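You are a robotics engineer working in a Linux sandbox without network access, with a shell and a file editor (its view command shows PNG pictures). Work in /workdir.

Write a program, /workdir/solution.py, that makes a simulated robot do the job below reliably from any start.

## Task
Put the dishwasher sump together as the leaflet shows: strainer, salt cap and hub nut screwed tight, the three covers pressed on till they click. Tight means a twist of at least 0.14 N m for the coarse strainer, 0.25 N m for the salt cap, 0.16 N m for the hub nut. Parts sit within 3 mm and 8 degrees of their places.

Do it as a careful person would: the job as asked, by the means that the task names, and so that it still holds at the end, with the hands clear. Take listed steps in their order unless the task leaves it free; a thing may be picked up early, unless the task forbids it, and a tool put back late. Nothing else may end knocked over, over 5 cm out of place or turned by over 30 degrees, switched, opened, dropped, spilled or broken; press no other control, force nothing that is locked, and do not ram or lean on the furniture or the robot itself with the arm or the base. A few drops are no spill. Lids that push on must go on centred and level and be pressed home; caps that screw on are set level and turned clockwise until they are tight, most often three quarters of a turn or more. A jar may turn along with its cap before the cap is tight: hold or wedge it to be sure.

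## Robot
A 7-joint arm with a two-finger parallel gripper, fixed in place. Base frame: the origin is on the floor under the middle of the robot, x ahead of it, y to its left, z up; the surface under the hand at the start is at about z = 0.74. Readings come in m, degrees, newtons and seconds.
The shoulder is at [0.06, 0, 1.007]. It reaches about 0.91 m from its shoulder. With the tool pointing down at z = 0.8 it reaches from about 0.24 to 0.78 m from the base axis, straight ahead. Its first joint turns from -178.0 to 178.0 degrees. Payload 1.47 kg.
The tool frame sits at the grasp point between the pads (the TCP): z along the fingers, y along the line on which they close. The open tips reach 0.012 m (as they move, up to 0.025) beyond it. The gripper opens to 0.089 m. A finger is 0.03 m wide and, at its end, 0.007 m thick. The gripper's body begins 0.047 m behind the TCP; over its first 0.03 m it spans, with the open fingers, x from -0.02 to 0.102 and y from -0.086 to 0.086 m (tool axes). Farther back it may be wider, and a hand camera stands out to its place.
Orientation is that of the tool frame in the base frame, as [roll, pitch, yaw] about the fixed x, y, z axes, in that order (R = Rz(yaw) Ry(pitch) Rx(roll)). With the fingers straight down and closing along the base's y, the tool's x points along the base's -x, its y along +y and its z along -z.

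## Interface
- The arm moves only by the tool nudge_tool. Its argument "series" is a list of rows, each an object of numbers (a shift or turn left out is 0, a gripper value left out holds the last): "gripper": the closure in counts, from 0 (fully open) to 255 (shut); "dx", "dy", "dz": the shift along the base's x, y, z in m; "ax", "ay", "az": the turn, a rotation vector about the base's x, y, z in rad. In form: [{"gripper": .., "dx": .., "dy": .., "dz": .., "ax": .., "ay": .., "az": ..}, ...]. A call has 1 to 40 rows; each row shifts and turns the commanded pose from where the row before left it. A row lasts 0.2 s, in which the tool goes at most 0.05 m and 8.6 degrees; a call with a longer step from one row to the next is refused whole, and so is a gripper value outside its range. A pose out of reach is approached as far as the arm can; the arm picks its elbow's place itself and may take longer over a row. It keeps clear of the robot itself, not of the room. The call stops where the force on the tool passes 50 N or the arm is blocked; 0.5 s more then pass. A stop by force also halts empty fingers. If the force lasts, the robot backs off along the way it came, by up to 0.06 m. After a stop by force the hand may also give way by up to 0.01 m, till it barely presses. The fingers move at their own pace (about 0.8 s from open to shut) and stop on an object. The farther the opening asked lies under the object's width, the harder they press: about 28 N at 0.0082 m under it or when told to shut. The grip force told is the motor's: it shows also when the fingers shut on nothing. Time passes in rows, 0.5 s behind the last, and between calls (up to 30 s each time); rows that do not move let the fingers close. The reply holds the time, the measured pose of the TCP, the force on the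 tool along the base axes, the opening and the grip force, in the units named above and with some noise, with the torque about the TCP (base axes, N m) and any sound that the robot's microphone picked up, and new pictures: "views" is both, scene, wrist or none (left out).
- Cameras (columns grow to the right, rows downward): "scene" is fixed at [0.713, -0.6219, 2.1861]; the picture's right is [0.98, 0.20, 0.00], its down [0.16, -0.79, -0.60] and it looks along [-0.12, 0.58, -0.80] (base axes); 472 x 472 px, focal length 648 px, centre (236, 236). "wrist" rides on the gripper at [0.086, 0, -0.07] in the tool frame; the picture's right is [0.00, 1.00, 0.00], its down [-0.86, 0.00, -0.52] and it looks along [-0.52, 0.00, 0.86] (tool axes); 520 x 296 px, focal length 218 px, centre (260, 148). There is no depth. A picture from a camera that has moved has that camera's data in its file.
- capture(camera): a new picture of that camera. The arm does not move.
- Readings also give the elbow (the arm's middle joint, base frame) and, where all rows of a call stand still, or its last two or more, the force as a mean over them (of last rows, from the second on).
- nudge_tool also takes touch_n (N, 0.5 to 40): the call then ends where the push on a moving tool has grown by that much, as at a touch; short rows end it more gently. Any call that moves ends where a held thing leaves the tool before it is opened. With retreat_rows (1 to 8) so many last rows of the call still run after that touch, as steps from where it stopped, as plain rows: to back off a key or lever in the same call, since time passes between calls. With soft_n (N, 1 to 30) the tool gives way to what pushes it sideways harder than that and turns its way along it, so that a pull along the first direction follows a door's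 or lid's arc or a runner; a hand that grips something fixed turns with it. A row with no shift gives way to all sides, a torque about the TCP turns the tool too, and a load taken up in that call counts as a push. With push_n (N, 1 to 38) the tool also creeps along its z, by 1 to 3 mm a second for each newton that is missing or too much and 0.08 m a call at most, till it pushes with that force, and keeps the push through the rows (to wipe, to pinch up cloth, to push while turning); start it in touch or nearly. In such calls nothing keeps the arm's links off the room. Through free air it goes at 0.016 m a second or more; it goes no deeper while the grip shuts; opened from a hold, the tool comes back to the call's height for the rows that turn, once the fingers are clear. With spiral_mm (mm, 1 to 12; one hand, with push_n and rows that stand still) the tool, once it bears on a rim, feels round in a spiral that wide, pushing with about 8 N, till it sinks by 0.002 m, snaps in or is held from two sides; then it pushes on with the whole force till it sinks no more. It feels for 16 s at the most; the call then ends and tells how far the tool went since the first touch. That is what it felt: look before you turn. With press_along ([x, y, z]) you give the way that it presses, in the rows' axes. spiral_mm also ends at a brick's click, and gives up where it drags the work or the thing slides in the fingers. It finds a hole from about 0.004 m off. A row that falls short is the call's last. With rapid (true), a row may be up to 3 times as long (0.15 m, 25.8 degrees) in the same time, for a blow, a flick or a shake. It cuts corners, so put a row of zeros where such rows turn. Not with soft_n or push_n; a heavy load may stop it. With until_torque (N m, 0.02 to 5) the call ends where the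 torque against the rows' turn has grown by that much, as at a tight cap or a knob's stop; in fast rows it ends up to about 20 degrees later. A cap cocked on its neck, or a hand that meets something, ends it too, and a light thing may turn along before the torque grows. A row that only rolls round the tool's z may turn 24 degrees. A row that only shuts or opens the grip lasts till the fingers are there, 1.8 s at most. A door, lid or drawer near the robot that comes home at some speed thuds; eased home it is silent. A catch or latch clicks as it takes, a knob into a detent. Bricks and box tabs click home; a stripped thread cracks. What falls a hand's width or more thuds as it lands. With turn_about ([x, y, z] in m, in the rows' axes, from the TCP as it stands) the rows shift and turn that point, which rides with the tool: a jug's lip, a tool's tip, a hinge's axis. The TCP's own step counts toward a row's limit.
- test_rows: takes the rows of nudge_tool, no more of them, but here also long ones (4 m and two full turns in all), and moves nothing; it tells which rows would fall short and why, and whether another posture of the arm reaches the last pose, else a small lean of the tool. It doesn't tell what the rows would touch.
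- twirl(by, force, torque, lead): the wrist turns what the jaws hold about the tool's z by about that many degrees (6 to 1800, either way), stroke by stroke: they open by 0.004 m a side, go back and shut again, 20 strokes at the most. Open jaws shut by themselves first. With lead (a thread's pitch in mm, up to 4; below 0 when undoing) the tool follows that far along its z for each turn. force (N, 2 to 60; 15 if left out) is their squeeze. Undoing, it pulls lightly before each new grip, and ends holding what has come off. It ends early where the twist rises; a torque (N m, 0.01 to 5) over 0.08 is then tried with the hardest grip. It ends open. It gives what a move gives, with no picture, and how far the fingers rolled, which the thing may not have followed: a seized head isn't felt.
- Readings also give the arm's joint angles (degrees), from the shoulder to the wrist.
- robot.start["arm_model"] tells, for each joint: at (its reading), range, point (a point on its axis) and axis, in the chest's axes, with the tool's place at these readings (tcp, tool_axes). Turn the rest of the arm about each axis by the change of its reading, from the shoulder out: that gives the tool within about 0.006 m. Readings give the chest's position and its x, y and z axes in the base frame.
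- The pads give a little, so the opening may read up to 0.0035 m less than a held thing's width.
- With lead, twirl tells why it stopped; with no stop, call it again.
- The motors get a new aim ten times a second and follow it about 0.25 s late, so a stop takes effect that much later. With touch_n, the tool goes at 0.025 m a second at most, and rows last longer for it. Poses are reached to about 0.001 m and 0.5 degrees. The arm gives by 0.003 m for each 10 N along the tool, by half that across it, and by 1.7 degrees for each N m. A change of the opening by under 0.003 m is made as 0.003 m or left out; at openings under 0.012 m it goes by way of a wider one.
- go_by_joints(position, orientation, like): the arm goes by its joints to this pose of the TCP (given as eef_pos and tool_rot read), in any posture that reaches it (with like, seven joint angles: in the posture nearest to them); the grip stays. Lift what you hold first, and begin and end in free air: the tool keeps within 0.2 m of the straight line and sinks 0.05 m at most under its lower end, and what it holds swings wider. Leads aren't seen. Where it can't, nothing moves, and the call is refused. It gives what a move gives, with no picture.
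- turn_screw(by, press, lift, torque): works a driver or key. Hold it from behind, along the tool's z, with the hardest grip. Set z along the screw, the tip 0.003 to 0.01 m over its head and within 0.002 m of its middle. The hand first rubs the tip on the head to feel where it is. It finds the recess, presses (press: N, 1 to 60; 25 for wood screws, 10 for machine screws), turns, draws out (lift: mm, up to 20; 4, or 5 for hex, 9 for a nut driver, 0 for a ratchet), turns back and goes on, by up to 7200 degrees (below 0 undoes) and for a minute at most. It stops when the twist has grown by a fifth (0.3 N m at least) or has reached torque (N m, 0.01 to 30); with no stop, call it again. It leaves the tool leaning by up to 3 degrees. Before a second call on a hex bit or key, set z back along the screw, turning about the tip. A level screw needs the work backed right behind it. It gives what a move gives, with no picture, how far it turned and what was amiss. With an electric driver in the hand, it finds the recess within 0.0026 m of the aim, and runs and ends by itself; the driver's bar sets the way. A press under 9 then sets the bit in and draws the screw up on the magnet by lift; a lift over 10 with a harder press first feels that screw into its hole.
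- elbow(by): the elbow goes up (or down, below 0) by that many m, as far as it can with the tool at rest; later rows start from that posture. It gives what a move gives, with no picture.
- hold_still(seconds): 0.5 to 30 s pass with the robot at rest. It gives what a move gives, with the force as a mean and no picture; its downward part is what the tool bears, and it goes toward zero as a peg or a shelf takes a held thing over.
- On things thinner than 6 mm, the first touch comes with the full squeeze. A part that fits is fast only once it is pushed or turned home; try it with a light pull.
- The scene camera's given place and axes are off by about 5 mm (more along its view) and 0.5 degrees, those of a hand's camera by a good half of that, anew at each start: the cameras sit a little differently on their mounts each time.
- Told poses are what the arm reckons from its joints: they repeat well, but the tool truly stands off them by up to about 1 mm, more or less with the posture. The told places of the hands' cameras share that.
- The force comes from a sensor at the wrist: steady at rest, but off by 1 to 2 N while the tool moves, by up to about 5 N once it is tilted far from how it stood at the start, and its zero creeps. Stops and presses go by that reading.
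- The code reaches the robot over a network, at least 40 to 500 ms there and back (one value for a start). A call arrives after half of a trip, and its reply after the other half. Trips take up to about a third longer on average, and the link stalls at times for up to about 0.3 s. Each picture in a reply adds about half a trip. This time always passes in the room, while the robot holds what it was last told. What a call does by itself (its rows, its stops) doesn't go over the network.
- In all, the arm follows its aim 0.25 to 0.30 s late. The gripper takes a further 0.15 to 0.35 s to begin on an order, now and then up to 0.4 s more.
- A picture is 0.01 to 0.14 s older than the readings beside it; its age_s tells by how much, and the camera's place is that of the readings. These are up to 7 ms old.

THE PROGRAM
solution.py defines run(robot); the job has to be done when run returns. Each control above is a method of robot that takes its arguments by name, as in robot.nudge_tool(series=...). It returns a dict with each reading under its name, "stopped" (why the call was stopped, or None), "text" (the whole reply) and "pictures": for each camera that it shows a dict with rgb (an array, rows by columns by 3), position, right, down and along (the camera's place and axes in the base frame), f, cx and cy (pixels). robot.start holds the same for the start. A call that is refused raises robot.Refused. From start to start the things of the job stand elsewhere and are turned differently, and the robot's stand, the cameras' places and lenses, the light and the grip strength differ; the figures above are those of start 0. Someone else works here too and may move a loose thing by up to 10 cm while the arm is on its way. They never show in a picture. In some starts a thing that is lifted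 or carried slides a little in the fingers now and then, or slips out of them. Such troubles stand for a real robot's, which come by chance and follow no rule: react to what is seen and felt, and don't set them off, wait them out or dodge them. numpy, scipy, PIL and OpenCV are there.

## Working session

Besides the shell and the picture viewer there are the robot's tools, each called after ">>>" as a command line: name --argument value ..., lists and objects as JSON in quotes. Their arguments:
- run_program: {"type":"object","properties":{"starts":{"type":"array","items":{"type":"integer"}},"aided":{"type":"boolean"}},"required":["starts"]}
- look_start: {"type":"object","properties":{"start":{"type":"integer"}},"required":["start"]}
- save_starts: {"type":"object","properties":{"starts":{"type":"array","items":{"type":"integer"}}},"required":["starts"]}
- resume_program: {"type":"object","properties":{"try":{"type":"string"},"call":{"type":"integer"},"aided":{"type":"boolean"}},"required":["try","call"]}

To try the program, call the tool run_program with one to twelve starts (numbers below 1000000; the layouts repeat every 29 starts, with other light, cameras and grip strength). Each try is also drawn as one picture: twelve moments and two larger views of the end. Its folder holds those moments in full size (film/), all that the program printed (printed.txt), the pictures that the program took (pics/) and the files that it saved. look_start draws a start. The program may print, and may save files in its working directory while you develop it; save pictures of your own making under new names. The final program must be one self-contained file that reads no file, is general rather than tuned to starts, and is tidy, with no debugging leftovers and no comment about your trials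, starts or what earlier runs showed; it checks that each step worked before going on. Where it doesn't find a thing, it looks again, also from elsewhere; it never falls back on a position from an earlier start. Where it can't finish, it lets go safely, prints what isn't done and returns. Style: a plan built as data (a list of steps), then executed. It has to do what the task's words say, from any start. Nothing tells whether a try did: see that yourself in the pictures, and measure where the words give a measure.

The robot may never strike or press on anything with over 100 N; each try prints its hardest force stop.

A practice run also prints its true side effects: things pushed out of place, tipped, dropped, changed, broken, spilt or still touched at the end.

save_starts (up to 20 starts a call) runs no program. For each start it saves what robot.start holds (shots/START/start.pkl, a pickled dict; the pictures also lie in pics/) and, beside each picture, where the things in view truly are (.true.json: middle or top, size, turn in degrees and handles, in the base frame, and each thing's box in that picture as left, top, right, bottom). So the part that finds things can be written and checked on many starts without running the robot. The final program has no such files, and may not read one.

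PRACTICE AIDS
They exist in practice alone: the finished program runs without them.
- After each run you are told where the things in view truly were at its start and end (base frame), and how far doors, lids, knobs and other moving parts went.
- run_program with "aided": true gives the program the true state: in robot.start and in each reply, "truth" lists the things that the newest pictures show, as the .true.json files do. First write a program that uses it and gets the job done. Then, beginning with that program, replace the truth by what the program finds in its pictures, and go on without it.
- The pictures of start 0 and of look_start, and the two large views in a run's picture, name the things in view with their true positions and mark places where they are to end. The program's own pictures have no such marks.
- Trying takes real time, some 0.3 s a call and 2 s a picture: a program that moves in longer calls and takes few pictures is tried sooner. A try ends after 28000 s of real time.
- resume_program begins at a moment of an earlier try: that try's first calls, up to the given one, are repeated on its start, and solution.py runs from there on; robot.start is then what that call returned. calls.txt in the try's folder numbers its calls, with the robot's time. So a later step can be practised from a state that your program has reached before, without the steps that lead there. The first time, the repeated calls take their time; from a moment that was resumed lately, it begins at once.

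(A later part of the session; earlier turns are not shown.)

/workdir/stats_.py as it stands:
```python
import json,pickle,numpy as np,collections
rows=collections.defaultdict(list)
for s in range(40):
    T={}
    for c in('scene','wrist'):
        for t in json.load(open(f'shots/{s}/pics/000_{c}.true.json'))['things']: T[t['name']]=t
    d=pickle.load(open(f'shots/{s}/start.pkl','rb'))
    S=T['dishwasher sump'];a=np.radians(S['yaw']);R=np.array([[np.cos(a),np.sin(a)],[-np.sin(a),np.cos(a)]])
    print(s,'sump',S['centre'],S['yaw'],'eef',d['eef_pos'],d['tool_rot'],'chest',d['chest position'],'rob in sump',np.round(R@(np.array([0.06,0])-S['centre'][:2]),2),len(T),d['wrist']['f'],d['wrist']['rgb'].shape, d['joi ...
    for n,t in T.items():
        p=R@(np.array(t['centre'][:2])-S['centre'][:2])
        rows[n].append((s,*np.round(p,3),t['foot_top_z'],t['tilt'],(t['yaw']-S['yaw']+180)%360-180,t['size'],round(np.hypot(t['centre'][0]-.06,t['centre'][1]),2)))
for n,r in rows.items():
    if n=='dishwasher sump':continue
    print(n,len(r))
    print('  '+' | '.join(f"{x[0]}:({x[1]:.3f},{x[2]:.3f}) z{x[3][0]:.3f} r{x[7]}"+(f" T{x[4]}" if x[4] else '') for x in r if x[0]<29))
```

```bash
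cd /workdir; python - <<'E'
import pickle
d=pickle.load(open('shots/0/start.pkl','rb'));print(d.keys())
E
sed -i "s/d\['wrist'\]/d['pictures']['wrist']/g" stats_.py; python stats_.py
```

```text
dict_keys(['stopped', 'text', 'clock', 'eef_pos', 'tool_rot', 'contact_force', 'ft_torque', 'gripper_width', 'grasp_force', 'joint angles', 'elbow', 'chest position', 'chest axes', 'pictures', 'arm_model'])
0 sump [0.437, 0.372, 0.811] -46.0 eef [0.0929, 0.4983, 1.0537] [-180.0, 0.0, 180.0] chest [-0.0, -0.0001, 1.0071] rob in sump [ 0.01 -0.53] 16 217.7 (296, 520, 3) [85.9, 3.9, 0.3, 98.0, 0.0, 78.0, -93.7]
1 sump [0.614, 0.269, 0.811] -47.0 eef [0.4319, 0.0881, 1.0158] [180.0, 0.0, 180.0] chest [0.0001, -0.0001, 1.0071] rob in sump [-0.18 -0.59] 14 217.7 (296, 520, 3) [87.6, -41.6, -56.8, 125.2, -34.2, 82.3, -136.1]
2 sump [0.512, 0.215, 0.811] -45.0 eef [0.4033, 0.1771, 1.0084] [180.0, 0.0, -180.0] chest [-0.0001, 0.0, 1.007] rob in sump [-0.17 -0.47] 16 217.7 (296, 520, 3) [67.1, -21.7, -34.6, 127.6, -12.9, 71.0, -141.3]
3 sump [0.496, 0.331, 0.811] -45.0 eef [0.1446, 0.4112, 1.0306] [180.0, 0.1, -180.0] chest [0.0001, -0.0, 1.0069] rob in sump [-0.07 -0.54] 16 217.7 (296, 520, 3) [78.1, -11.4, 0.3, 118.5, 0.0, 72.8, -101.6]
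4 sump [0.512, 0.286, 0.811] -45.0 eef [0.2091, 0.4385, 1.0823] [179.8, -0.1, 179.9] chest [-0.0001, -0.0002, 1.007] rob in sump [-0.12 -0.52] 16 217.7 (296, 520, 3) [71.2, -3.1, -0.1, 101.5, 0.2, 81.5, -108.8]
5 sump [0.472, 0.237, 0.811] -43.0 eef [0.378, 0.1025, 1.1036] [180.0, 0.0, 180.0] chest [0.0001, -0.0, 1.007] rob in sump [-0.14 -0.45] 15 217.7 (296, 520, 3) [70.1, -36.7, -35.4, 119.5, -20.3, 91.7, -140.3]
6 sump [0.477, 0.392, 0.811] -45.0 eef [0.0735, 0.5254, 1.0987] [180.0, 0.0, 180.0] chest [0.0, -0.0001, 1.007] rob in sump [-0.02 -0.57] 16 217.7 (296, 520, 3) [88.3, 10.2, 0.3, 82.8, -0.1, 87.0, -91.4]
7 sump [0.477, 0.321, 0.811] -45.0 eef [0.2698, 0.4222, 1.0321] [179.9, 0.0, 180.0] chest [0.0001, 0.0002, 1.007] rob in sump [-0.07 -0.52] 16 217.7 (296, 520, 3) [62.1, -1.5, 1.5, 107.9, 0.1, 73.5, -116.5]
8 sump [0.539, 0.391, 0.811] -42.0 eef [0.2111, 0.4031, 1.0238] [180.0, 0.0, -180.0] chest [0.0, 0.0001, 1.0071] rob in sump [-0.09 -0.61] 16 217.7 (296, 520, 3) [68.7, -9.3, 0.7, 117.6, 0.1, 71.6, -110.6]
9 sump [0.469, 0.371, 0.811] -47.0 eef [0.37, 0.22, 1.0935] [-180.0, 0.0, 180.0] chest [0.0, -0.0, 1.0071] rob in sump [-0.01 -0.55] 15 217.7 (296, 520, 3) [57.0, -20.0, -17.5, 115.2, -5.9, 84.0, -138.9]
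10 sump [0.498, 0.339, 0.811] -43.0 eef [0.4139, 0.3373, 1.0306] [180.0, 0.0, 179.9] chest [-0.0, 0.0001, 1.007] rob in sump [-0.09 -0.55] 16 217.7 (296, 520, 3) [42.0, 2.0, 1.7, 104.1, 0.0, 73.9, -136.3]
11 sump [0.472, 0.236, 0.811] -45.0 eef [0.3074, 0.3377, 1.0762] [-180.0, -0.2, -180.0] chest [0.0001, 0.0001, 1.0069] rob in sump [-0.12 -0.46] 16 217.7 (296, 520, 3) [52.4, -11.6, 1.2, 111.4, 0.4, 80.3, -126.5]
12 sump [0.526, 0.358, 0.811] -44.0 eef [0.3892, 0.0445, 1.0515] [-180.0, -0.1, 179.9] chest [0.0002, -0.0001, 1.0072] rob in sump [-0.09 -0.58] 15 217.7 (296, 520, 3) [75.2, -48.4, -45.4, 127.6, -32.1, 90.7, -139.0]
13 sump [0.45, 0.377, 0.811] -43.0 eef [0.3744, 0.1142, 1.0713] [-180.0, 0.0, -180.0] chest [-0.0, -0.0, 1.0069] rob in sump [-0.03 -0.54] 15 217.7 (296, 520, 3) [69.6, -36.9, -35.5, 125.2, -20.5, 86.5, -138.7]
14 sump [0.512, 0.356, 0.811] -45.0 eef [0.3106, 0.3779, 1.0364] [-180.0, 0.0, 180.0] chest [-0.0, 0.0, 1.0068] rob in sump [-0.07 -0.57] 16 217.7 (296, 520, 3) [55.9, -5.0, 0.5, 111.0, 0.0, 74.0, -123.6]
15 sump [0.547, 0.25, 0.811] -45.0 eef [0.3667, 0.3891, 1.0777] [-180.0, 0.0, -180.0] chest [-0.0, 0.0, 1.0068] rob in sump [-0.17 -0.52] 16 217.7 (296, 520, 3) [51.0, 3.3, 0.8, 94.9, -0.1, 81.8, -128.2]
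16 sump [0.484, 0.318, 0.811] -46.0 eef [0.1547, 0.4034, 1.063] [179.9, 0.1, 180.0] chest [0.0001, -0.0, 1.0069] rob in sump [-0.07 -0.53] 16 217.7 (296, 520, 3) [74.9, -12.7, 1.7, 114.6, 0.3, 78.0, -103.6]
17 sump [0.545, 0.26, 0.811] -45.0 eef [0.4325, -0.0066, 1.0519] [180.0, 0.0, -179.9] chest [0.0001, -0.0001, 1.007] rob in sump [-0.16 -0.53] 16 217.7 (296, 520, 3) [77.3, -47.0, -53.9, 120.9, -36.3, 91.2, -146.7]
18 sump [0.548, 0.338, 0.811] -45.0 eef [0.2741, 0.2561, 1.0168] [179.9, 0.0, -180.0] chest [-0.0001, -0.0001, 1.0069] rob in sump [-0.11 -0.58] 16 217.7 (296, 520, 3) [49.5, -28.3, 0.5, 135.3, 0.3, 72.9, -130.1]
19 sump [0.447, 0.354, 0.811] -48.0 eef [-0.0021, 0.4437, 1.0283] [-179.9, 0.1, -179.9] chest [0.0, 0.0001, 1.0071] rob in sump [ 0.   -0.52] 16 217.7 (296, 520, 3) [97.0, -5.8, 1.0, 113.2, 0.0, 72.7, -82.2]
20 sump [0.506, 0.353, 0.811] -44.0 eef [0.4045, 0.3484, 1.0729] [-180.0, -0.1, -179.9] chest [-0.0, -0.0001, 1.007] rob in sump [-0.08 -0.56] 16 217.7 (296, 520, 3) [43.8, 2.2, 1.6, 96.9, 0.0, 80.9, -134.7]
21 sump [0.506, 0.273, 0.811] -49.0 eef [0.4756, -0.0598, 0.9981] [-180.0, 0.1, -180.0] chest [0.0, 0.0001, 1.007] rob in sump [-0.09 -0.52] 15 217.7 (296, 520, 3) [87.5, -59.0, -66.0, 118.6, -51.7, 93.4, -145.9]
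22 sump [0.519, 0.422, 0.811] -48.0 eef [0.3715, 0.1238, 1.0711] [180.0, 0.0, 180.0] chest [0.0, -0.0002, 1.0072] rob in sump [ 0.01 -0.62] 15 217.7 (296, 520, 3) [70.3, -36.4, -34.9, 125.2, -19.9, 86.2, -137.7]
23 sump [0.499, 0.26, 0.811] -47.0 eef [0.382, 0.0874, 1.0986] [-180.0, 0.0, -180.0] chest [-0.0, 0.0, 1.007] rob in sump [-0.11 -0.5 ] 15 217.7 (296, 520, 3) [80.4, -43.6, -41.7, 119.6, -27.5, 95.2, -135.1]
24 sump [0.516, 0.298, 0.811] -50.0 eef [0.4585, 0.2744, 0.995] [-179.9, 0.1, -179.9] chest [-0.0, -0.0, 1.0072] rob in sump [-0.06 -0.54] 16 217.7 (296, 520, 3) [25.0, 1.7, 9.7, 110.3, -0.4, 67.9, -145.2]
25 sump [0.514, 0.288, 0.811] -51.0 eef [0.3592, 0.3952, 1.1016] [180.0, 0.0, 180.0] chest [-0.0001, -0.0, 1.0071] rob in sump [-0.06 -0.53] 16 217.7 (296, 520, 3) [52.6, 3.9, 0.3, 90.2, 0.0, 85.8, -127.1]
26 sump [0.5, 0.283, 0.811] -42.0 eef [0.4083, 0.2183, 1.0577] [-180.0, 0.0, 180.0] chest [-0.0002, -0.0, 1.0068] rob in sump [-0.14 -0.5 ] 16 217.7 (296, 520, 3) [54.3, -14.2, -19.5, 116.0, -4.8, 77.4, -143.7]
27 sump [0.526, 0.206, 0.811] -46.0 eef [0.4454, 0.2944, 1.0266] [-180.0, 0.0, 180.0] chest [-0.0, -0.0001, 1.007] rob in sump [-0.18 -0.48] 16 217.7 (296, 520, 3) [34.2, 1.3, 3.2, 105.7, -0.1, 73.1, -142.6]
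28 sump [0.519, 0.378, 0.811] -45.0 eef [0.2489, 0.2684, 1.0222] [-180.0, 0.0, 180.0] chest [-0.0001, -0.0, 1.0068] rob in sump [-0.06 -0.59] 15 217.7 (296, 520, 3) [55.0, -29.5, -0.1, 135.3, -0.1, 74.1, -125.1]
29 sump [0.437, 0.372, 0.811] -46.0 eef [0.2243, 0.3105, 1.0345] [-179.9, 0.1, -179.9] chest [0.0, 0.0, 1.0071] rob in sump [ 0.01 -0.53] 16 217.7 (296, 520, 3) [58.8, -24.9, 2.7, 129.8, 1.1, 75.1, -119.0]
30 sump [0.614, 0.269, 0.811] -47.0 eef [0.4238, -0.0562, 1.0474] [-179.8, -0.1, -179.8] chest [0.0001, 0.0002, 1.0067] rob in sump [-0.18 -0.59] 14 217.7 (296, 520, 3) [72.3, -51.0, -54.1, 121.8, -39.3, 93.4, -151.5]
31 sump [0.512, 0.215, 0.811] -45.0 eef [0.3473, 0.1363, 1.0671] [180.0, 0.1, -179.9] chest [0.0001, -0.0002, 1.007] rob in sump [-0.17 -0.47] 16 217.7 (296, 520, 3) [61.5, -36.2, -25.9, 128.9, -15.1, 84.6, -138.6]
32 sump [0.496, 0.331, 0.811] -45.0 eef [0.349, 0.3659, 0.9969] [-180.0, 0.0, -180.0] chest [-0.0001, -0.0, 1.0071] rob in sump [-0.07 -0.54] 16 217.7 (296, 520, 3) [50.5, -1.7, 1.1, 113.9, 0.0, 67.8, -128.3]
33 sump [0.512, 0.286, 0.811] -45.0 eef [0.4276, 0.0279, 1.0097] [-180.0, 0.0, -180.0] chest [-0.0001, 0.0001, 1.007] rob in sump [-0.12 -0.52] 15 217.7 (296, 520, 3) [81.0, -48.5, -56.3, 127.8, -38.7, 85.5, -140.3]
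34 sump [0.472, 0.237, 0.811] -43.0 eef [0.4629, -0.0079, 0.994] [-180.0, 0.1, -179.9] chest [0.0, 0.0002, 1.007] rob in sump [-0.14 -0.45] 16 217.7 (296, 520, 3) [84.3, 63.1, -116.6, 121.9, 53.3, 95.7, 134.0]
35 sump [0.477, 0.392, 0.811] -45.0 eef [0.1291, 0.3525, 1.0474] [180.0, 0.0, 179.9] chest [-0.0, 0.0001, 1.007] rob in sump [-0.02 -0.57] 16 217.7 (296, 520, 3) [79.2, -23.3, -0.2, 126.5, -0.1, 76.8, -100.9]
36 sump [0.477, 0.321, 0.811] -45.0 eef [0.3173, 0.3133, 1.0499] [180.0, 0.0, 180.0] chest [0.0, -0.0, 1.007] rob in sump [-0.07 -0.52] 16 217.7 (296, 520, 3) [49.1, -14.3, 1.3, 118.2, 0.3, 76.1, -129.7]
37 sump [0.539, 0.391, 0.811] -42.0 eef [0.1628, 0.5025, 1.0028] [-180.0, 0.0, 180.0] chest [0.0001, -0.0001, 1.0072] rob in sump [-0.09 -0.61] 16 217.7 (296, 520, 3) [77.9, 7.1, 0.6, 102.5, -0.1, 70.4, -101.5]
38 sump [0.469, 0.371, 0.811] -47.0 eef [0.3608, 0.1523, 1.1011] [-180.0, -0.1, -180.0] chest [-0.0002, 0.0002, 1.007] rob in sump [-0.01 -0.55] 15 217.7 (296, 520, 3) [68.1, -32.3, -29.4, 119.9, -15.2, 89.1, -137.0]
39 sump [0.498, 0.339, 0.811] -43.0 eef [0.3883, 0.0483, 1.0997] [-180.0, 0.0, -180.0] chest [-0.0001, 0.0, 1.007] rob in sump [-0.09 -0.55] 12 217.7 (296, 520, 3) [77.3, -46.2, -42.8, 119.3, -29.6, 97.0, -139.3]
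valve ball 30
  0:(-0.238,-0.199) z0.740 r0.41 | 3:(-0.343,-0.142) z0.752 r0.48 | 4:(-0.432,0.016) z0.740 r0.62 | 5:(-0.424,-0.158) z0.740 r0.41 | 6:(-0.270,0.109) z0.752 r0.73 | 7:(-0.270,0.126) z0.740 r0.68 | 8:(-0.214,-0.091) z0.752 r0.53 | 9:(-0.223,-0.187) z0.740 r0.42 | 11:(-0.100,-0.200) z0.740 r0.26 | 12:(-0.227,-0.011) z0.752 r0.59 | 14:(-0.556,-0.136) z0.735 r0.65 T47 | 15:(-0.190,-0.028) z0.752 r0.49 | 16:(-0.146,-0.137) z0.740 r0.4 | 17:(-0.330,-0.204) z0.740 r0.37 | 18:(-0.184,-0.076) z0.752 r0.51 | 19:(-0.377,-0.183) z0.752 r0.51 | 20:(-0.297,0.030) z0.752 r0.63 | 22:(-0.177,-0.028) z0.735 r0.62 T93 | 23:(-0.342,-0.148) z0.752 r0.42 | 25:(-0.358,-0.231) z0.740 r0.42 | 26:(-0.429,-0.165) z0.740 r0.45
pump impeller 39
  0:(-0.242,-0.140) z0.752 r0.46 | 1:(-0.141,-0.166) z0.739 r0.42 T19 | 2:(-0.457,-0.104) z0.740 r0.47 | 3:(-0.467,-0.144) z0.740 r0.56 | 4:(-0.127,-0.209) z0.740 r0.31 | 5:(-0.133,-0.169) z0.740 r0.28 | 6:(-0.107,-0.194) z0.740 r0.39 | 7:(-0.471,-0.028) z0.740 r0.64 | 8:(-0.077,-0.151) z0.740 r0.46 | 9:(-0.108,-0.159) z0.740 r0.41 | 10:(-0.446,-0.115) z0.738 r0.56 T23 | 11:(-0.338,0.085) z0.752 r0.58 | 12:(-0.205,-0.202) z0.740 r0.4 | 13:(-0.457,-0.189) z0.740 r0.55 | 14:(-0.251,-0.182) z0.740 r0.43 | 15:(-0.342,0.052) z0.752 r0.6 | 16:(-0.209,-0.207) z0.740 r0.35 | 17:(-0.406,0.054) z0.752 r0.63 | 18:(-0.074,-0.171) z0.740 r0.41 | 19:(-0.248,0.008) z0.752 r0.59 | 20:(-0.192,0.129) z0.738 r0.7 T19 | 21:(-0.057,-0.174) z0.740 r0.34 | 22:(-0.143,-0.170) z0.740 r0.48 | 23:(-0.213,-0.007) z0.752 r0.5 | 24:(-0.247,0.076) z0.752 r0.64 | 25:(-0.277,-0.199) z0.735 r0.4 T31 | 26:(-0.453,-0.029) z0.740 r0.57 | 27:(-0.123,-0.182) z0.740 r0.3 | 28:(-0.263,0.049) z0.752 r0.67
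mesh filter 40
  0:(-0.467,-0.141) z0.740 r0.61 | 1:(-0.005,-0.195) z0.740 r0.43 | 2:(-0.206,-0.023) z0.752 r0.45 | 3:(0.027,-0.194) z0.740 r0.36 | 4:(-0.341,0.091) z0.752 r0.65 | 5:(-0.478,-0.128) z0.740 r0.47 | 6:(-0.468,-0.102) z0.740 r0.65 | 7:(-0.212,-0.055) z0.752 r0.49 | 8:(-0.169,-0.172) z0.740 r0.44 | 9:(-0.307,-0.172) z0.739 r0.48 T18 | 10:(-0.352,-0.178) z0.740 r0.45 T16 | 11:(-0.400,-0.175) z0.737 r0.4 T19 | 12:(-0.489,-0.011) z0.740 r0.7 | 13:(-0.215,-0.195) z0.737 r0.39 T26 | 14:(-0.159,-0.161) z0.740 r0.42 | 15:(-0.214,0.133) z0.739 r0.66 T17 | 16:(-0.462,-0.176) z0.740 r0.53 | 17:(-0.194,-0.162) z0.752 r0.37 | 18:(-0.435,0.067) z0.737 r0.73 T16 | 19:(-0.222,-0.100) z0.752 r0.48 | 20:(-0.241,-0.040) z0.752 r0.55 | 21:(-0.219,-0.173) z0.752 r0.37 | 22:(-0.459,0.036) z0.737 r0.81 T16 | 23:(-0.382,-0.251) z0.740 r0.37 | 24:(0.040,-0.177) z0.740 r0.38 | 25:(-0.173,-0.201) z0.737 r0.35 T16 | 26:(-0.252,-0.173) z0.740 r0.35 | 27:(0.023,-0.196) z0.740 r0.35 | 28:(-0.295,-0.156) z0.752 r0.5
flood float 39
  0:(-0.454,-0.059) z0.740 r0.66 | 1:(-0.392,-0.220) z0.740 r0.43 | 2:(-0.188,0.129) z0.740 r0.6 | 3:(-0.243,-0.177) z0.752 r0.4 | 4:(-0.093,-0.145) z0.740 r0.38 | 5:(-0.182,0.009) z0.738 r0.47 T39 | 6:(-0.243,-0.115) z0.752 r0.51 | 7:(-0.421,0.083) z0.752 r0.7 | 8:(-0.312,0.164) z0.736 r0.81 T90 | 9:(-0.005,-0.176) z0.740 r0.38 | 10:(-0.281,-0.094) z0.752 r0.49 | 11:(-0.445,0.112) z0.738 r0.65 T26 | 12:(-0.339,-0.199) z0.740 r0.46 | 13:(-0.079,-0.224) z0.740 r0.32 | 14:(-0.362,-0.150) z0.752 r0.51 | 15:(-0.259,0.033) z0.752 r0.56 | 16:(-0.446,0.085) z0.736 r0.72 T28 | 17:(0.023,-0.166) z0.740 r0.4 | 18:(-0.417,-0.174) z0.737 r0.51 T32 | 19:(-0.229,0.115) z0.740 r0.68 | 20:(-0.055,-0.167) z0.740 r0.4 | 21:(-0.476,0.016) z0.740 r0.66 | 22:(-0.322,-0.173) z0.752 r0.56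 | 23:(-0.252,0.054) z0.752 r0.57 | 24:(-0.219,-0.243) z0.740 r0.34 | 25:(-0.223,-0.078) z0.752 r0.48 | 26:(-0.448,0.033) z0.740 r0.62 | 27:(-0.246,-0.181) z0.752 r0.31 | 28:(-0.437,-0.212) z0.740 r0.54
salt cap seal 40
  0:(0.273,-0.108) z0.761 r0.5 | 1:(0.254,-0.102) z0.761 r0.65 | 2:(0.236,-0.117) z0.761 r0.54 | 3:(0.223,-0.120) z0.761 r0.52 | 4:(0.240,-0.125) z0.761 r0.53 | 5:(0.231,-0.114) z0.761 r0.5 | 6:(0.228,-0.114) z0.761 r0.52 | 7:(0.236,-0.100) z0.761 r0.52 | 8:(0.231,-0.115) z0.761 r0.59 | 9:(0.234,-0.070) z0.761 r0.54 | 10:(0.227,-0.113) z0.761 r0.54 | 11:(0.225,-0.102) z0.761 r0.5 | 12:(0.219,-0.106) z0.761 r0.57 | 13:(0.222,-0.136) z0.761 r0.48 | 14:(0.231,-0.088) z0.761 r0.57 | 15:(0.235,-0.107) z0.761 r0.58 | 16:(0.224,-0.099) z0.761 r0.52 | 17:(0.238,-0.105) z0.761 r0.58 | 18:(0.231,-0.115) z0.761 r0.58 | 19:(0.232,-0.088) z0.761 r0.49 | 20:(0.236,-0.110) z0.761 r0.55 | 21:(0.241,-0.085) z0.761 r0.54 | 22:(0.226,-0.090) z0.761 r0.58 | 23:(0.225,-0.115) z0.761 r0.51 | 24:(0.254,-0.069) z0.761 r0.57 | 25:(0.240,-0.079) z0.761 r0.55 | 26:(0.223,-0.089) z0.761 r0.55 | 27:(0.225,-0.100) z0.761 r0.55 | 28:(0.226,-0.113) z0.761 r0.56
bearing ring 40
  0:(0.355,-0.098) z0.761 r0.56 | 1:(0.336,-0.103) z0.761 r0.71 | 2:(0.318,-0.127) z0.761 r0.6 | 3:(0.306,-0.121) z0.761 r0.57 | 4:(0.323,-0.122) z0.761 r0.59 | 5:(0.314,-0.116) z0.761 r0.57 | 6:(0.311,-0.119) z0.761 r0.56 | 7:(0.320,-0.101) z0.761 r0.57 | 8:(0.313,-0.126) z0.761 r0.63 | 9:(0.317,-0.065) z0.761 r0.59 | 10:(0.309,-0.115) z0.761 r0.59 | 11:(0.307,-0.113) z0.761 r0.55 | 12:(0.302,-0.106) z0.761 r0.61 | 13:(0.304,-0.154) z0.761 r0.51 | 14:(0.314,-0.092) z0.761 r0.61 | 15:(0.317,-0.120) z0.761 r0.63 | 16:(0.307,-0.098) z0.761 r0.57 | 17:(0.322,-0.105) z0.761 r0.64 | 18:(0.315,-0.115) z0.761 r0.63 | 19:(0.315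,-0.085) z0.761 r0.54 | 20:(0.319,-0.107) z0.761 r0.6 | 21:(0.323,-0.079) z0.761 r0.6 | 22:(0.309,-0.087) z0.761 r0.62 | 23:(0.308,-0.112) z0.761 r0.57 | 24:(0.337,-0.066) z0.761 r0.62 | 25:(0.322,-0.069) z0.761 r0.6 | 26:(0.305,-0.104) z0.761 r0.6 | 27:(0.307,-0.102) z0.761 r0.61 | 28:(0.308,-0.127) z0.761 r0.59
spray arm 40
  0:(0.424,0.116) z0.752 r0.77 | 1:(0.444,-0.108) z0.752 r0.79 | 2:(0.432,-0.090) z0.752 r0.71 | 3:(0.457,0.001) z0.738 r0.76 T5 | 4:(0.495,-0.031) z0.739 r0.78 T4 | 5:(0.390,0.089) z0.752 r0.76 | 6:(0.473,-0.047) z0.738 r0.72 T5 | 7:(0.448,-0.049) z0.735 r0.7 T18 | 8:(0.456,-0.007) z0.737 r0.82 T9 | 9:(0.461,-0.028) z0.736 r0.7 T15 | 10:(0.389,-0.023) z0.752 r0.71 | 11:(0.445,-0.049) z0.736 r0.7 T15 | 12:(0.452,0.032) z0.740 r0.82 | 13:(0.456,-0.060) z0.736 r0.68 T20 | 14:(0.467,-0.004) z0.737 r0.78 T8 | 15:(0.469,-0.037) z0.740 r0.8 | 16:(0.469,-0.026) z0.738 r0.73 T5 | 17:(0.431,0.091) z0.752 r0.85 | 18:(0.414,-0.059) z0.752 r0.74 | 19:(0.447,0.096) z0.737 r0.76 T8 | 20:(0.408,0.050) z0.752 r0.78 | 21:(0.473,0.034) z0.739 r0.78 T4 | 22:(0.468,0.067) z0.740 r0.83 | 23:(0.382,-0.014) z0.752 r0.69 | 24:(0.480,0.088) z0.738 r0.83 T5 | 25:(0.389,0.032) z0.752 r0.72 | 26:(0.402,-0.051) z0.752 r0.71 | 27:(0.387,-0.010) z0.752 r0.73 | 28:(0.475,-0.007) z0.737 r0.79 T8
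thrust washer 40
  0:(0.344,-0.004) z0.761 r0.63 | 1:(0.338,-0.008) z0.761 r0.78 | 2:(0.330,-0.033) z0.761 r0.66 | 3:(0.306,-0.026) z0.761 r0.64 | 4:(0.319,-0.028) z0.761 r0.66 | 5:(0.316,-0.020) z0.761 r0.63 | 6:(0.316,-0.023) z0.761 r0.64 | 7:(0.320,-0.006) z0.761 r0.65 | 8:(0.326,-0.032) z0.761 r0.72 | 9:(0.311,0.030) z0.761 r0.66 | 10:(0.312,-0.019) z0.761 r0.66 | 11:(0.320,-0.019) z0.761 r0.63 | 12:(0.303,-0.012) z0.761 r0.69 | 13:(0.324,-0.062) z0.761 r0.6 | 14:(0.317,0.004) z0.761 r0.69 | 15:(0.330,-0.025) z0.761 r0.7 | 16:(0.306,-0.003) z0.761 r0.64 | 17:(0.322,-0.011) z0.761 r0.71 | 18:(0.315,-0.021) z0.761 r0.7 | 19:(0.312,0.010) z0.761 r0.62 | 20:(0.316,-0.012) z0.761 r0.68 | 21:(0.317,0.015) z0.761 r0.67 | 22:(0.305,0.008) z0.761 r0.7 | 23:(0.305,-0.018) z0.761 r0.63 | 24:(0.332,0.029) z0.761 r0.69 | 25:(0.312,0.025) z0.761 r0.67 | 26:(0.322,-0.010) z0.761 r0.67 | 27:(0.310,-0.007) z0.761 r0.68 | 28:(0.323,-0.033) z0.761 r0.68
valve cap 39
  0:(-0.370,-0.045) z0.752 r0.61 | 1:(-0.367,-0.053) z0.752 r0.57 | 2:(-0.385,-0.030) z0.752 r0.49 | 3:(-0.392,-0.054) z0.752 r0.58 | 4:(-0.380,-0.028) z0.752 r0.56 | 5:(-0.391,-0.004) z0.752 r0.52 | 6:(-0.379,-0.013) z0.752 r0.67 | 7:(-0.385,-0.030) z0.752 r0.59 | 8:(-0.380,0.001) z0.752 r0.68 | 9:(-0.398,-0.015) z0.752 r0.66 | 10:(-0.386,-0.013) z0.752 r0.61 | 11:(-0.392,-0.017) z0.752 r0.52 | 12:(-0.394,-0.034) z0.752 r0.63 | 13:(-0.378,-0.038) z0.752 r0.61 | 14:(-0.390,-0.013) z0.752 r0.64 | 15:(-0.385,-0.030) z0.752 r0.54 | 16:(-0.392,-0.040) z0.752 r0.59 | 17:(-0.376,-0.035) z0.752 r0.54 | 18:(-0.374,-0.026) z0.752 r0.62 | 19:(-0.388,-0.053) z0.752 r0.61 | 20:(-0.393,-0.019) z0.752 r0.63 | 21:(-0.386,-0.038) z0.752 r0.56 | 22:(-0.391,-0.052) z0.752 r0.7 | 23:(-0.400,-0.080) z0.752 r0.51 | 24:(-0.381,-0.064) z0.752 r0.57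 | 25:(-0.381,-0.058) z0.752 r0.57 | 26:(-0.379,0.001) z0.752 r0.56 | 27:(-0.410,-0.028) z0.752 r0.51 | 28:(-0.374,-0.050) z0.752 r0.63
pump cover 40
  0:(-0.295,-0.043) z0.752 r0.57 | 1:(-0.292,-0.051) z0.752 r0.55 | 2:(-0.310,-0.030) z0.752 r0.46 | 3:(-0.317,-0.057) z0.752 r0.54 | 4:(-0.305,-0.025) z0.752 r0.53 | 5:(-0.317,-0.007) z0.752 r0.48 | 6:(-0.303,-0.013) z0.752 r0.63 | 7:(-0.310,-0.030) z0.752 r0.55 | 8:(-0.305,-0.007) z0.752 r0.64 | 9:(-0.323,-0.013) z0.752 r0.62 | 10:(-0.311,-0.017) z0.752 r0.57 | 11:(-0.317,-0.017) z0.752 r0.48 | 12:(-0.319,-0.035) z0.752 r0.59 | 13:(-0.303,-0.040) z0.752 r0.57 | 14:(-0.315,-0.013) z0.752 r0.61 | 15:(-0.310,-0.030) z0.752 r0.51 | 16:(-0.317,-0.039) z0.752 r0.55 | 17:(-0.301,-0.035) z0.752 r0.51 | 18:(-0.299,-0.028) z0.752 r0.59 | 19:(-0.313,-0.049) z0.752 r0.57 | 20:(-0.318,-0.025) z0.752 r0.59 | 21:(-0.311,-0.036) z0.752 r0.53 | 22:(-0.316,-0.048) z0.752 r0.66 | 23:(-0.325,-0.074) z0.752 r0.48 | 24:(-0.307,-0.056) z0.752 r0.54 | 25:(-0.307,-0.051) z0.752 r0.54 | 26:(-0.304,-0.003) z0.752 r0.53 | 27:(-0.337,-0.042) z0.752 r0.47 | 28:(-0.299,-0.050) z0.752 r0.59
coarse strainer 40
  0:(-0.215,0.035) z0.752 r0.61 | 1:(-0.217,0.015) z0.752 r0.6 | 2:(-0.080,-0.146) z0.740 r0.34 | 3:(-0.196,0.029) z0.752 r0.58 | 4:(-0.204,-0.075) z0.752 r0.46 | 5:(-0.350,0.073) z0.752 r0.57 | 6:(-0.039,-0.194) z0.740 r0.38 | 7:(-0.165,0.186) z0.727 r0.71 T122 | 8:(-0.230,-0.013) z0.752 r0.61 | 9:(-0.270,0.114) z0.752 r0.72 | 10:(-0.138,-0.175) z0.740 r0.37 | 11:(-0.177,-0.191) z0.740 r0.27 | 12:(-0.214,0.201) z0.740 r0.79 T180 | 13:(-0.441,0.045) z0.740 r0.72 | 14:(-0.202,0.086) z0.752 r0.67 | 15:(-0.194,0.041) z0.752 r0.56 | 16:(-0.469,-0.010) z0.740 r0.65 | 17:(-0.462,-0.050) z0.740 r0.56 | 18:(-0.048,-0.228) z0.730 r0.36 T83 | 19:(-0.460,-0.166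) z0.740 r0.59 | 20:(-0.351,-0.187) z0.740 r0.47 | 21:(-0.238,-0.027) z0.752 r0.51 | 22:(-0.255,0.036) z0.752 r0.71 | 23:(-0.187,-0.234) z0.740 r0.28 | 24:(-0.442,-0.137) z0.740 r0.55 | 25:(-0.270,0.050) z0.752 r0.62 | 26:(-0.199,0.124) z0.752 r0.63 | 27:(-0.309,-0.126) z0.752 r0.38 | 28:(-0.387,0.025) z0.752 r0.7
float dome 40
  0:(-0.330,0.085) z0.752 r0.7 | 1:(-0.437,-0.111) z0.740 r0.54 | 2:(-0.346,0.095) z0.752 r0.59 | 3:(-0.378,-0.224) z0.740 r0.44 | 4:(-0.481,-0.064) z0.740 r0.58 | 5:(-0.246,-0.165) z0.736 r0.31 T19 | 6:(-0.403,0.062) z0.752 r0.74 | 7:(-0.350,0.064) z0.752 r0.65 | 8:(-0.470,-0.141) z0.740 r0.6 | 9:(-0.411,0.063) z0.752 r0.74 | 10:(-0.314,0.056) z0.752 r0.64 | 11:(-0.253,0.066) z0.752 r0.54 | 12:(-0.400,0.052) z0.752 r0.71 | 13:(-0.454,-0.056) z0.740 r0.65 | 14:(-0.320,0.087) z0.752 r0.71 | 15:(-0.441,-0.156) z0.739 r0.46 T17 | 16:(-0.219,0.060) z0.752 r0.61 | 17:(-0.267,-0.171) z0.752 r0.37 | 18:(-0.347,-0.194) z0.740 r0.46 | 19:(-0.351,0.069) z0.752 r0.69 | 20:(-0.451,-0.123) z0.738 r0.58 T25 | 21:(-0.228,0.091) z0.752 r0.62 | 22:(-0.464,-0.209) z0.740 r0.63 | 23:(-0.387,0.046) z0.752 r0.61 | 24:(-0.224,-0.071) z0.752 r0.5 | 25:(-0.455,0.031) z0.737 r0.69 T15 | 26:(-0.288,0.114) z0.752 r0.64 | 27:(-0.330,0.028) z0.752 r0.53 | 28:(-0.081,-0.177) z0.740 r0.42
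salt cap 40
  0:(0.232,0.012) z0.752 r0.59 | 1:(0.348,0.077) z0.752 r0.85 | 2:(0.136,-0.166) z0.740 r0.43 | 3:(0.298,-0.216) z0.740 r0.5 | 4:(0.207,0.035) z0.752 r0.64 | 5:(0.360,-0.177) z0.739 r0.57 T17 | 6:(0.202,0.112) z0.736 r0.72 T21 | 7:(0.250,-0.199) z0.740 r0.45 | 8:(0.087,-0.196) z0.740 r0.45 | 9:(0.222,-0.167) z0.740 r0.45 | 10:(0.229,-0.017) z0.752 r0.62 | 11:(0.255,0.025) z0.752 r0.61 | 12:(0.328,-0.196) z0.740 r0.57 | 13:(0.365,-0.234) z0.738 r0.5 T16 | 14:(0.042,-0.157) z0.740 r0.43 | 15:(0.232,0.100) z0.752 r0.74 | 16:(0.279,0.177) z0.740 r0.78 | 17:(0.261,-0.197) z0.740 r0.53 | 18:(0.090,-0.187) z0.740 r0.44 | 19:(0.003,-0.197) z0.740 r0.33 | 20:(0.233,-0.015) z0.752 r0.63 | 21:(0.271,0.150) z0.752 r0.76 | 22:(0.097,-0.171) z0.740 r0.46 | 23:(0.467,-0.049) z0.740 r0.73 | 24:(0.273,0.134) z0.752 r0.75 | 25:(0.024,-0.189) z0.740 r0.36 | 26:(-0.024,-0.166) z0.740 r0.36 | 27:(0.201,-0.182) z0.740 r0.48 | 28:(0.225,0.076) z0.752 r0.73
hub nut 40
  0:(0.256,0.106) z0.752 r0.68 | 1:(0.224,0.123) z0.752 r0.82 | 2:(0.255,0.057) z0.752 r0.68 | 3:(0.250,0.145) z0.740 r0.76 | 4:(0.169,-0.194) z0.740 r0.43 | 5:(0.436,-0.111) z0.738 r0.67 T33 | 6:(0.190,-0.004) z0.752 r0.61 | 7:(0.210,0.001) z0.752 r0.59 | 8:(0.248,0.010) z0.752 r0.71 | 9:(0.212,0.143) z0.752 r0.73 | 10:(0.472,0.053) z0.740 r0.82 | 11:(0.227,0.134) z0.752 r0.69 | 12:(0.091,-0.189) z0.740 r0.43 | 13:(0.335,0.133) z0.740 r0.77 | 14:(0.306,0.105) z0.752 r0.77 | 15:(0.359,0.064) z0.752 r0.79 | 16:(0.076,-0.143) z0.740 r0.41 | 17:(0.472,-0.068) z0.740 r0.78 | 18:(0.290,0.099) z0.752 r0.79 | 19:(0.237,0.090) z0.752 r0.66 | 20:(0.487,0.020) z0.740 r0.81 | 21:(0.225,-0.156) z0.740 r0.48 | 22:(0.267,0.162) z0.737 r0.83 T24 | 23:(0.276,0.157) z0.740 r0.76 | 24:(0.382,-0.156) z0.740 r0.59 | 25:(0.455,0.051) z0.740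 r0.78 | 26:(0.208,-0.201) z0.740 r0.46 | 27:(0.280,0.131) z0.752 r0.76 | 28:(0.363,0.120) z0.739 r0.83 T21
sump parts board 26
  0:(-0.291,-0.043) z0.740 r0.57 | 2:(-0.305,-0.030) z0.740 r0.46 | 3:(-0.313,-0.058) z0.740 r0.54 | 4:(-0.300,-0.025) z0.740 r0.53 | 6:(-0.298,-0.013) z0.740 r0.63 | 7:(-0.305,-0.030) z0.740 r0.55 | 8:(-0.301,-0.007) z0.740 r0.64 | 10:(-0.306,-0.016) z0.740 r0.57 | 11:(-0.312,-0.016) z0.740 r0.48 | 14:(-0.310,-0.013) z0.740 r0.61 | 15:(-0.305,-0.030) z0.740 r0.51 | 16:(-0.311,-0.039) z0.740 r0.55 | 18:(-0.293,-0.028) z0.740 r0.59 | 19:(-0.309,-0.049) z0.740 r0.57 | 20:(-0.314,-0.025) z0.740 r0.59 | 24:(-0.302,-0.056) z0.740 r0.54 | 25:(-0.302,-0.052) z0.740 r0.54 | 26:(-0.299,-0.004) z0.740 r0.53 | 27:(-0.332,-0.043) z0.740 r0.46 | 28:(-0.295,-0.050) z0.740 r0.59
sump leaflet 4
  2:(0.001,0.293) z0.740 r0.78 | 10:(-0.021,0.291) z0.740 r0.84 | 24:(-0.020,0.274) z0.740 r0.82 | 27:(0.002,0.303) z0.740 r0.8
spray arm board 5
  13:(0.317,-0.060) z0.740 r0.59 | 17:(0.313,-0.011) z0.740 r0.7 | 21:(0.309,0.015) z0.740 r0.66
```

```bash
cd /workdir; python - <<'E'
import json
for s in (2,10,24,27,13):
    for c in('scene','wrist'):
        for t in json.load(open(f'shots/{s}/pics/000_{c}.true.json'))['things']:
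            if 'leaf' in t['name'] or 'board' in t['name'] or 'dish' in t['name']: print(s,c,t)
E
mkdir -p dev; cat > dev/base0.py <<'E'
import numpy as np, pickle, cv2
from scipy.spatial.transform import Rotation as Rot
def rpyR(r): return Rot.from_euler('xyz',r,degrees=True).as_matrix()
def Rz(d): return Rot.from_euler('z',d,degrees=True).as_matrix()
def Ry(d): return Rot.from_euler('y',d,degrees=True).as_matrix()
def Rx(d): return Rot.from_euler('x',d,degrees=True).as_matrix()
DOWN=np.diag([-1.,1,-1])
CAM=np.array([0.086,0,-0.07])
class A:
    def __init__(s,robot):
        s.r=robot; s.last=robot.start; s.p=np.array(s.last['eef_pos']); s.R=rpyR(s.last['tool_rot']); s.log=[]
    def note(s,o):
        s.last=o; return o
    def go(s,p,R,step=0.04,g=None,**k):
        p=np.array(p,float)
        s.p=np.array(s.last['eef_pos']); s.R=rpyR(s.last['tool_rot'])
        d=p-s.p; rv=Rot.from_matrix(R@s.R.T).as_rotvec()
        n=int(max(1,np.ceil(np.linalg.norm(d)/step),np.ceil(np.degrees(np.linalg.norm(rv))/8)))
        row=dict(zip(('dx','dy','dz','ax','ay','az'),map(float,[*(d/n),*(rv/n)])))
        if g is not None: row['gripper']=g
        o=s.note(s.r.nudge_tool(series=[row]*n+[{}],**k))
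        print('go',np.round(p,4),'err',np.round(np.array(o['eef_pos'])-p,4),round(np.degrees(Rot.from_matrix(R@rpyR(o['tool_rot']).T).magnitude()),2),o['stopped'],o['joint angles'],o['clock'])
        return o
    def look(s,target,dist,yaw,pitch=0,**k):
        R=Rz(yaw)@Ry(-pitch)@DOWN
        c=np.array(target)-dist*(R@np.array([-.517,0,.856]))
        o=s.go(c-R@CAM,R,views='wrist',**k); s.log.append(o); return o
def truth(o): return {t['name']:t for t in o['truth']} if isinstance(o['truth'],list) else o['truth']
E
cat dev/base0.py > solution.py; cat >> solution.py <<'E'
def run(robot):
    a=A(robot); print(robot.start['truth'])
    S=np.array([0.512,0.215,0]); Q=Rz(-45)
    W=lambda x,y,z:S+Q@np.array([x,y,z])
    o=a.look(W(0,0.27,0.9),0.33,45,25); print(o['text']); print(o['truth'])
    for z,y in ((0.96,0.29),(0.87,0.24),(0.79,0.20)):
        for x in (-0.14,-0.05,0.05,0.14):
            a.look(W(x,y,z),0.17,45,10 if z<0.8 else 20)
    pickle.dump(a.log,open('log.pkl','wb'))
E
```

```text
2 scene {'name': 'dishwasher sump', 'centre': [0.512, 0.215, 0.811], 'size': [0.3, 0.21, 0.142], 'yaw': -45.0, 'tilt': 0, 'foot_top_z': [0.74, 0.882], 'box': [185, 204, 299, 278]}
2 scene {'name': 'sump parts board', 'centre': [0.275, 0.409, 0.748], 'size': [0.24, 0.28, 0.017], 'yaw': -45.0, 'tilt': 0, 'foot_top_z': [0.74, 0.757], 'box': [121, 196, 228, 245]}
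2 scene {'name': 'sump leaflet', 'centre': [0.72, 0.422, 0.873], 'size': [0.42, 0.193, 0.265], 'yaw': -47.0, 'tilt': 0, 'foot_top_z': [0.74, 1.005], 'box': [246, 129, 375, 255]}
2 wrist {'name': 'dishwasher sump', 'centre': [0.512, 0.215, 0.811], 'size': [0.3, 0.21, 0.142], 'yaw': -45.0, 'tilt': 0, 'foot_top_z': [0.74, 0.882], 'box': [181, 32, 394, 224]}
2 wrist {'name': 'sump parts board', 'centre': [0.275, 0.409, 0.748], 'size': [0.24, 0.28, 0.017], 'yaw': -45.0, 'tilt': 0, 'foot_top_z': [0.74, 0.757], 'box': [327, 0, 520, 116]}
2 wrist {'name': 'sump leaflet', 'centre': [0.72, 0.422, 0.873], 'size': [0.42, 0.193, 0.265], 'yaw': -47.0, 'tilt': 0, 'foot_top_z': [0.74, 1.005], 'box': [271, 141, 520, 296]}
10 scene {'name': 'dishwasher sump', 'centre': [0.498, 0.339, 0.811], 'size': [0.3, 0.21, 0.142], 'yaw': -43.0, 'tilt': 0, 'foot_top_z': [0.74, 0.882], 'box': [207, 186, 326, 287]}
10 scene {'name': 'sump parts board', 'centre': [0.263, 0.536, 0.748], 'size': [0.24, 0.28, 0.017], 'yaw': -46.0, 'tilt': 0, 'foot_top_z': [0.74, 0.757], 'box': [160, 138, 278, 205]}
10 scene {'name': 'sump leaflet', 'centre': [0.681, 0.566, 0.873], 'size': [0.42, 0.193, 0.265], 'yaw': -45.0, 'tilt': 0, 'foot_top_z': [0.74, 1.005], 'box': [297, 81, 442, 270]}
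10 wrist {'name': 'dishwasher sump', 'centre': [0.498, 0.339, 0.811], 'size': [0.3, 0.21, 0.142], 'yaw': -43.0, 'tilt': 0, 'foot_top_z': [0.74, 0.882], 'box': [163, 10, 372, 210]}
10 wrist {'name': 'sump parts board', 'centre': [0.263, 0.536, 0.748], 'size': [0.24, 0.28, 0.017], 'yaw': -46.0, 'tilt': 0, 'foot_top_z': [0.74, 0.757], 'box': [316, 0, 520, 99]}
10 wrist {'name': 'sump leaflet', 'centre': [0.681, 0.566, 0.873], 'size': [0.42, 0.193, 0.265], 'yaw': -45.0, 'tilt': 0, 'foot_top_z': [0.74, 1.005], 'box': [267, 109, 520, 296]}
24 scene {'name': 'dishwasher sump', 'centre': [0.516, 0.298, 0.811], 'size': [0.3, 0.21, 0.142], 'yaw': -50.0, 'tilt': 0, 'foot_top_z': [0.74, 0.882], 'box': [155, 195, 268, 287]}
24 scene {'name': 'sump leaflet', 'centre': [0.713, 0.489, 0.873], 'size': [0.42, 0.193, 0.265], 'yaw': -45.0, 'tilt': 0, 'foot_top_z': [0.74, 1.005], 'box': [206, 99, 342, 247]}
24 scene {'name': 'sump parts board', 'centre': [0.279, 0.494, 0.748], 'size': [0.24, 0.28, 0.017], 'yaw': -44.0, 'tilt': 0, 'foot_top_z': [0.74, 0.757], 'box': [83, 161, 195, 241]}
24 wrist {'name': 'dishwasher sump', 'centre': [0.516, 0.298, 0.811], 'size': [0.3, 0.21, 0.142], 'yaw': -50.0, 'tilt': 0, 'foot_top_z': [0.74, 0.882], 'box': [159, 0, 398, 213]}
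24 wrist {'name': 'sump leaflet', 'centre': [0.713, 0.489, 0.873], 'size': [0.42, 0.193, 0.265], 'yaw': -45.0, 'tilt': 0, 'foot_top_z': [0.74, 1.005], 'box': [260, 112, 520, 296]}
24 wrist {'name': 'sump parts board', 'centre': [0.279, 0.494, 0.748], 'size': [0.24, 0.28, 0.017], 'yaw': -44.0, 'tilt': 0, 'foot_top_z': [0.74, 0.757], 'box': [358, 0, 520, 91]}
27 scene {'name': 'dishwasher sump', 'centre': [0.526, 0.206, 0.811], 'size': [0.3, 0.21, 0.142], 'yaw': -46.0, 'tilt': 0, 'foot_top_z': [0.74, 0.882], 'box': [163, 221, 276, 296]}
27 scene {'name': 'sump parts board', 'centre': [0.264, 0.415, 0.748], 'size': [0.24, 0.28, 0.017], 'yaw': -57.0, 'tilt': 0, 'foot_top_z': [0.74, 0.757], 'box': [86, 207, 192, 263]}
27 scene {'name': 'sump leaflet', 'centre': [0.746, 0.415, 0.873], 'size': [0.42, 0.193, 0.265], 'yaw': -41.0, 'tilt': 0, 'foot_top_z': [0.74, 1.005], 'box': [214, 139, 346, 260]}
27 wrist {'name': 'dishwasher sump', 'centre': [0.526, 0.206, 0.811], 'size': [0.3, 0.21, 0.142], 'yaw': -46.0, 'tilt': 0, 'foot_top_z': [0.74, 0.882], 'box': [110, 12, 316, 209]}
27 wrist {'name': 'sump parts board', 'centre': [0.264, 0.415, 0.748], 'size': [0.24, 0.28, 0.017], 'yaw': -57.0, 'tilt': 0, 'foot_top_z': [0.74, 0.757], 'box': [279, 0, 462, 83]}
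27 wrist {'name': 'sump leaflet', 'centre': [0.746, 0.415, 0.873], 'size': [0.42, 0.193, 0.265], 'yaw': -41.0, 'tilt': 0, 'foot_top_z': [0.74, 1.005], 'box': [226, 127, 520, 296]}
13 scene {'name': 'dishwasher sump', 'centre': [0.45, 0.377, 0.811], 'size': [0.3, 0.21, 0.142], 'yaw': -43.0, 'tilt': 0, 'foot_top_z': [0.74, 0.882], 'box': [163, 202, 250, 263]}
13 scene {'name': 'spray arm board', 'centre': [0.641, 0.117, 0.752], 'size': [0.24, 0.28, 0.024], 'yaw': -56.0, 'tilt': 0, 'foot_top_z': [0.74, 0.764], 'box': [213, 179, 297, 226]}
13 wrist {'name': 'dishwasher sump', 'centre': [0.45, 0.377, 0.811], 'size': [0.3, 0.21, 0.142], 'yaw': -43.0, 'tilt': 0, 'foot_top_z': [0.74, 0.882], 'box': [302, 3, 510, 191]}
13 wrist {'name': 'spray arm board', 'centre': [0.641, 0.117, 0.752], 'size': [0.24, 0.28, 0.024], 'yaw': -56.0, 'tilt': 0, 'foot_top_z': [0.74, 0.764], 'box': [185, 117, 331, 239]}
```

>>> look_start --start 2

```text
clock: 0.0
eef_pos: [0.4033, 0.1771, 1.0084]
tool_rot: [180.0, 0.0, -180.0]
contact_force: [0.0, 0.0, 0.0]
ft_torque: [0.0, 0.0, 0.0]
gripper_width: 0.0887
grasp_force: 0.2
joint angles: [67.1, -21.7, -34.6, 127.6, -12.9, 71.0, -141.3]
elbow: [0.0608, -0.0751, 1.2951]
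chest position: [-0.0001, 0.0, 1.007]
chest axes: [[1.0, 0.0, 0.0], [0.0, 1.0, 0.0], [0.0, 0.0, 1.0]]
pictures: runs/003_start2/pics/000_scene.png, runs/003_start2/pics/000_wrist.png
```

```bash
cd /workdir; cat dev/base0.py > solution.py; cat >> solution.py <<'E'
def run(robot):
    a=A(robot)
    S=np.array([0.72,0.422,0]); Q=Rz(-47)
    W=lambda x,z:S+Q@np.array([x,-0.0965+(z-0.74)*0.53,z])
    o=a.look(W(0,0.88),0.30,43,25); print(o['text']); print(o['truth'])
    for k,z in enumerate((0.94,0.865,0.79)):
        for x in (-0.15,-0.05,0.05,0.15)[::(-1)**k]:
            a.look(W(x,z),0.17,43,0 if z<0.8 else 20)
    pickle.dump(a.log,open('log.pkl','wb'))
E
```

```text
(no output)
```

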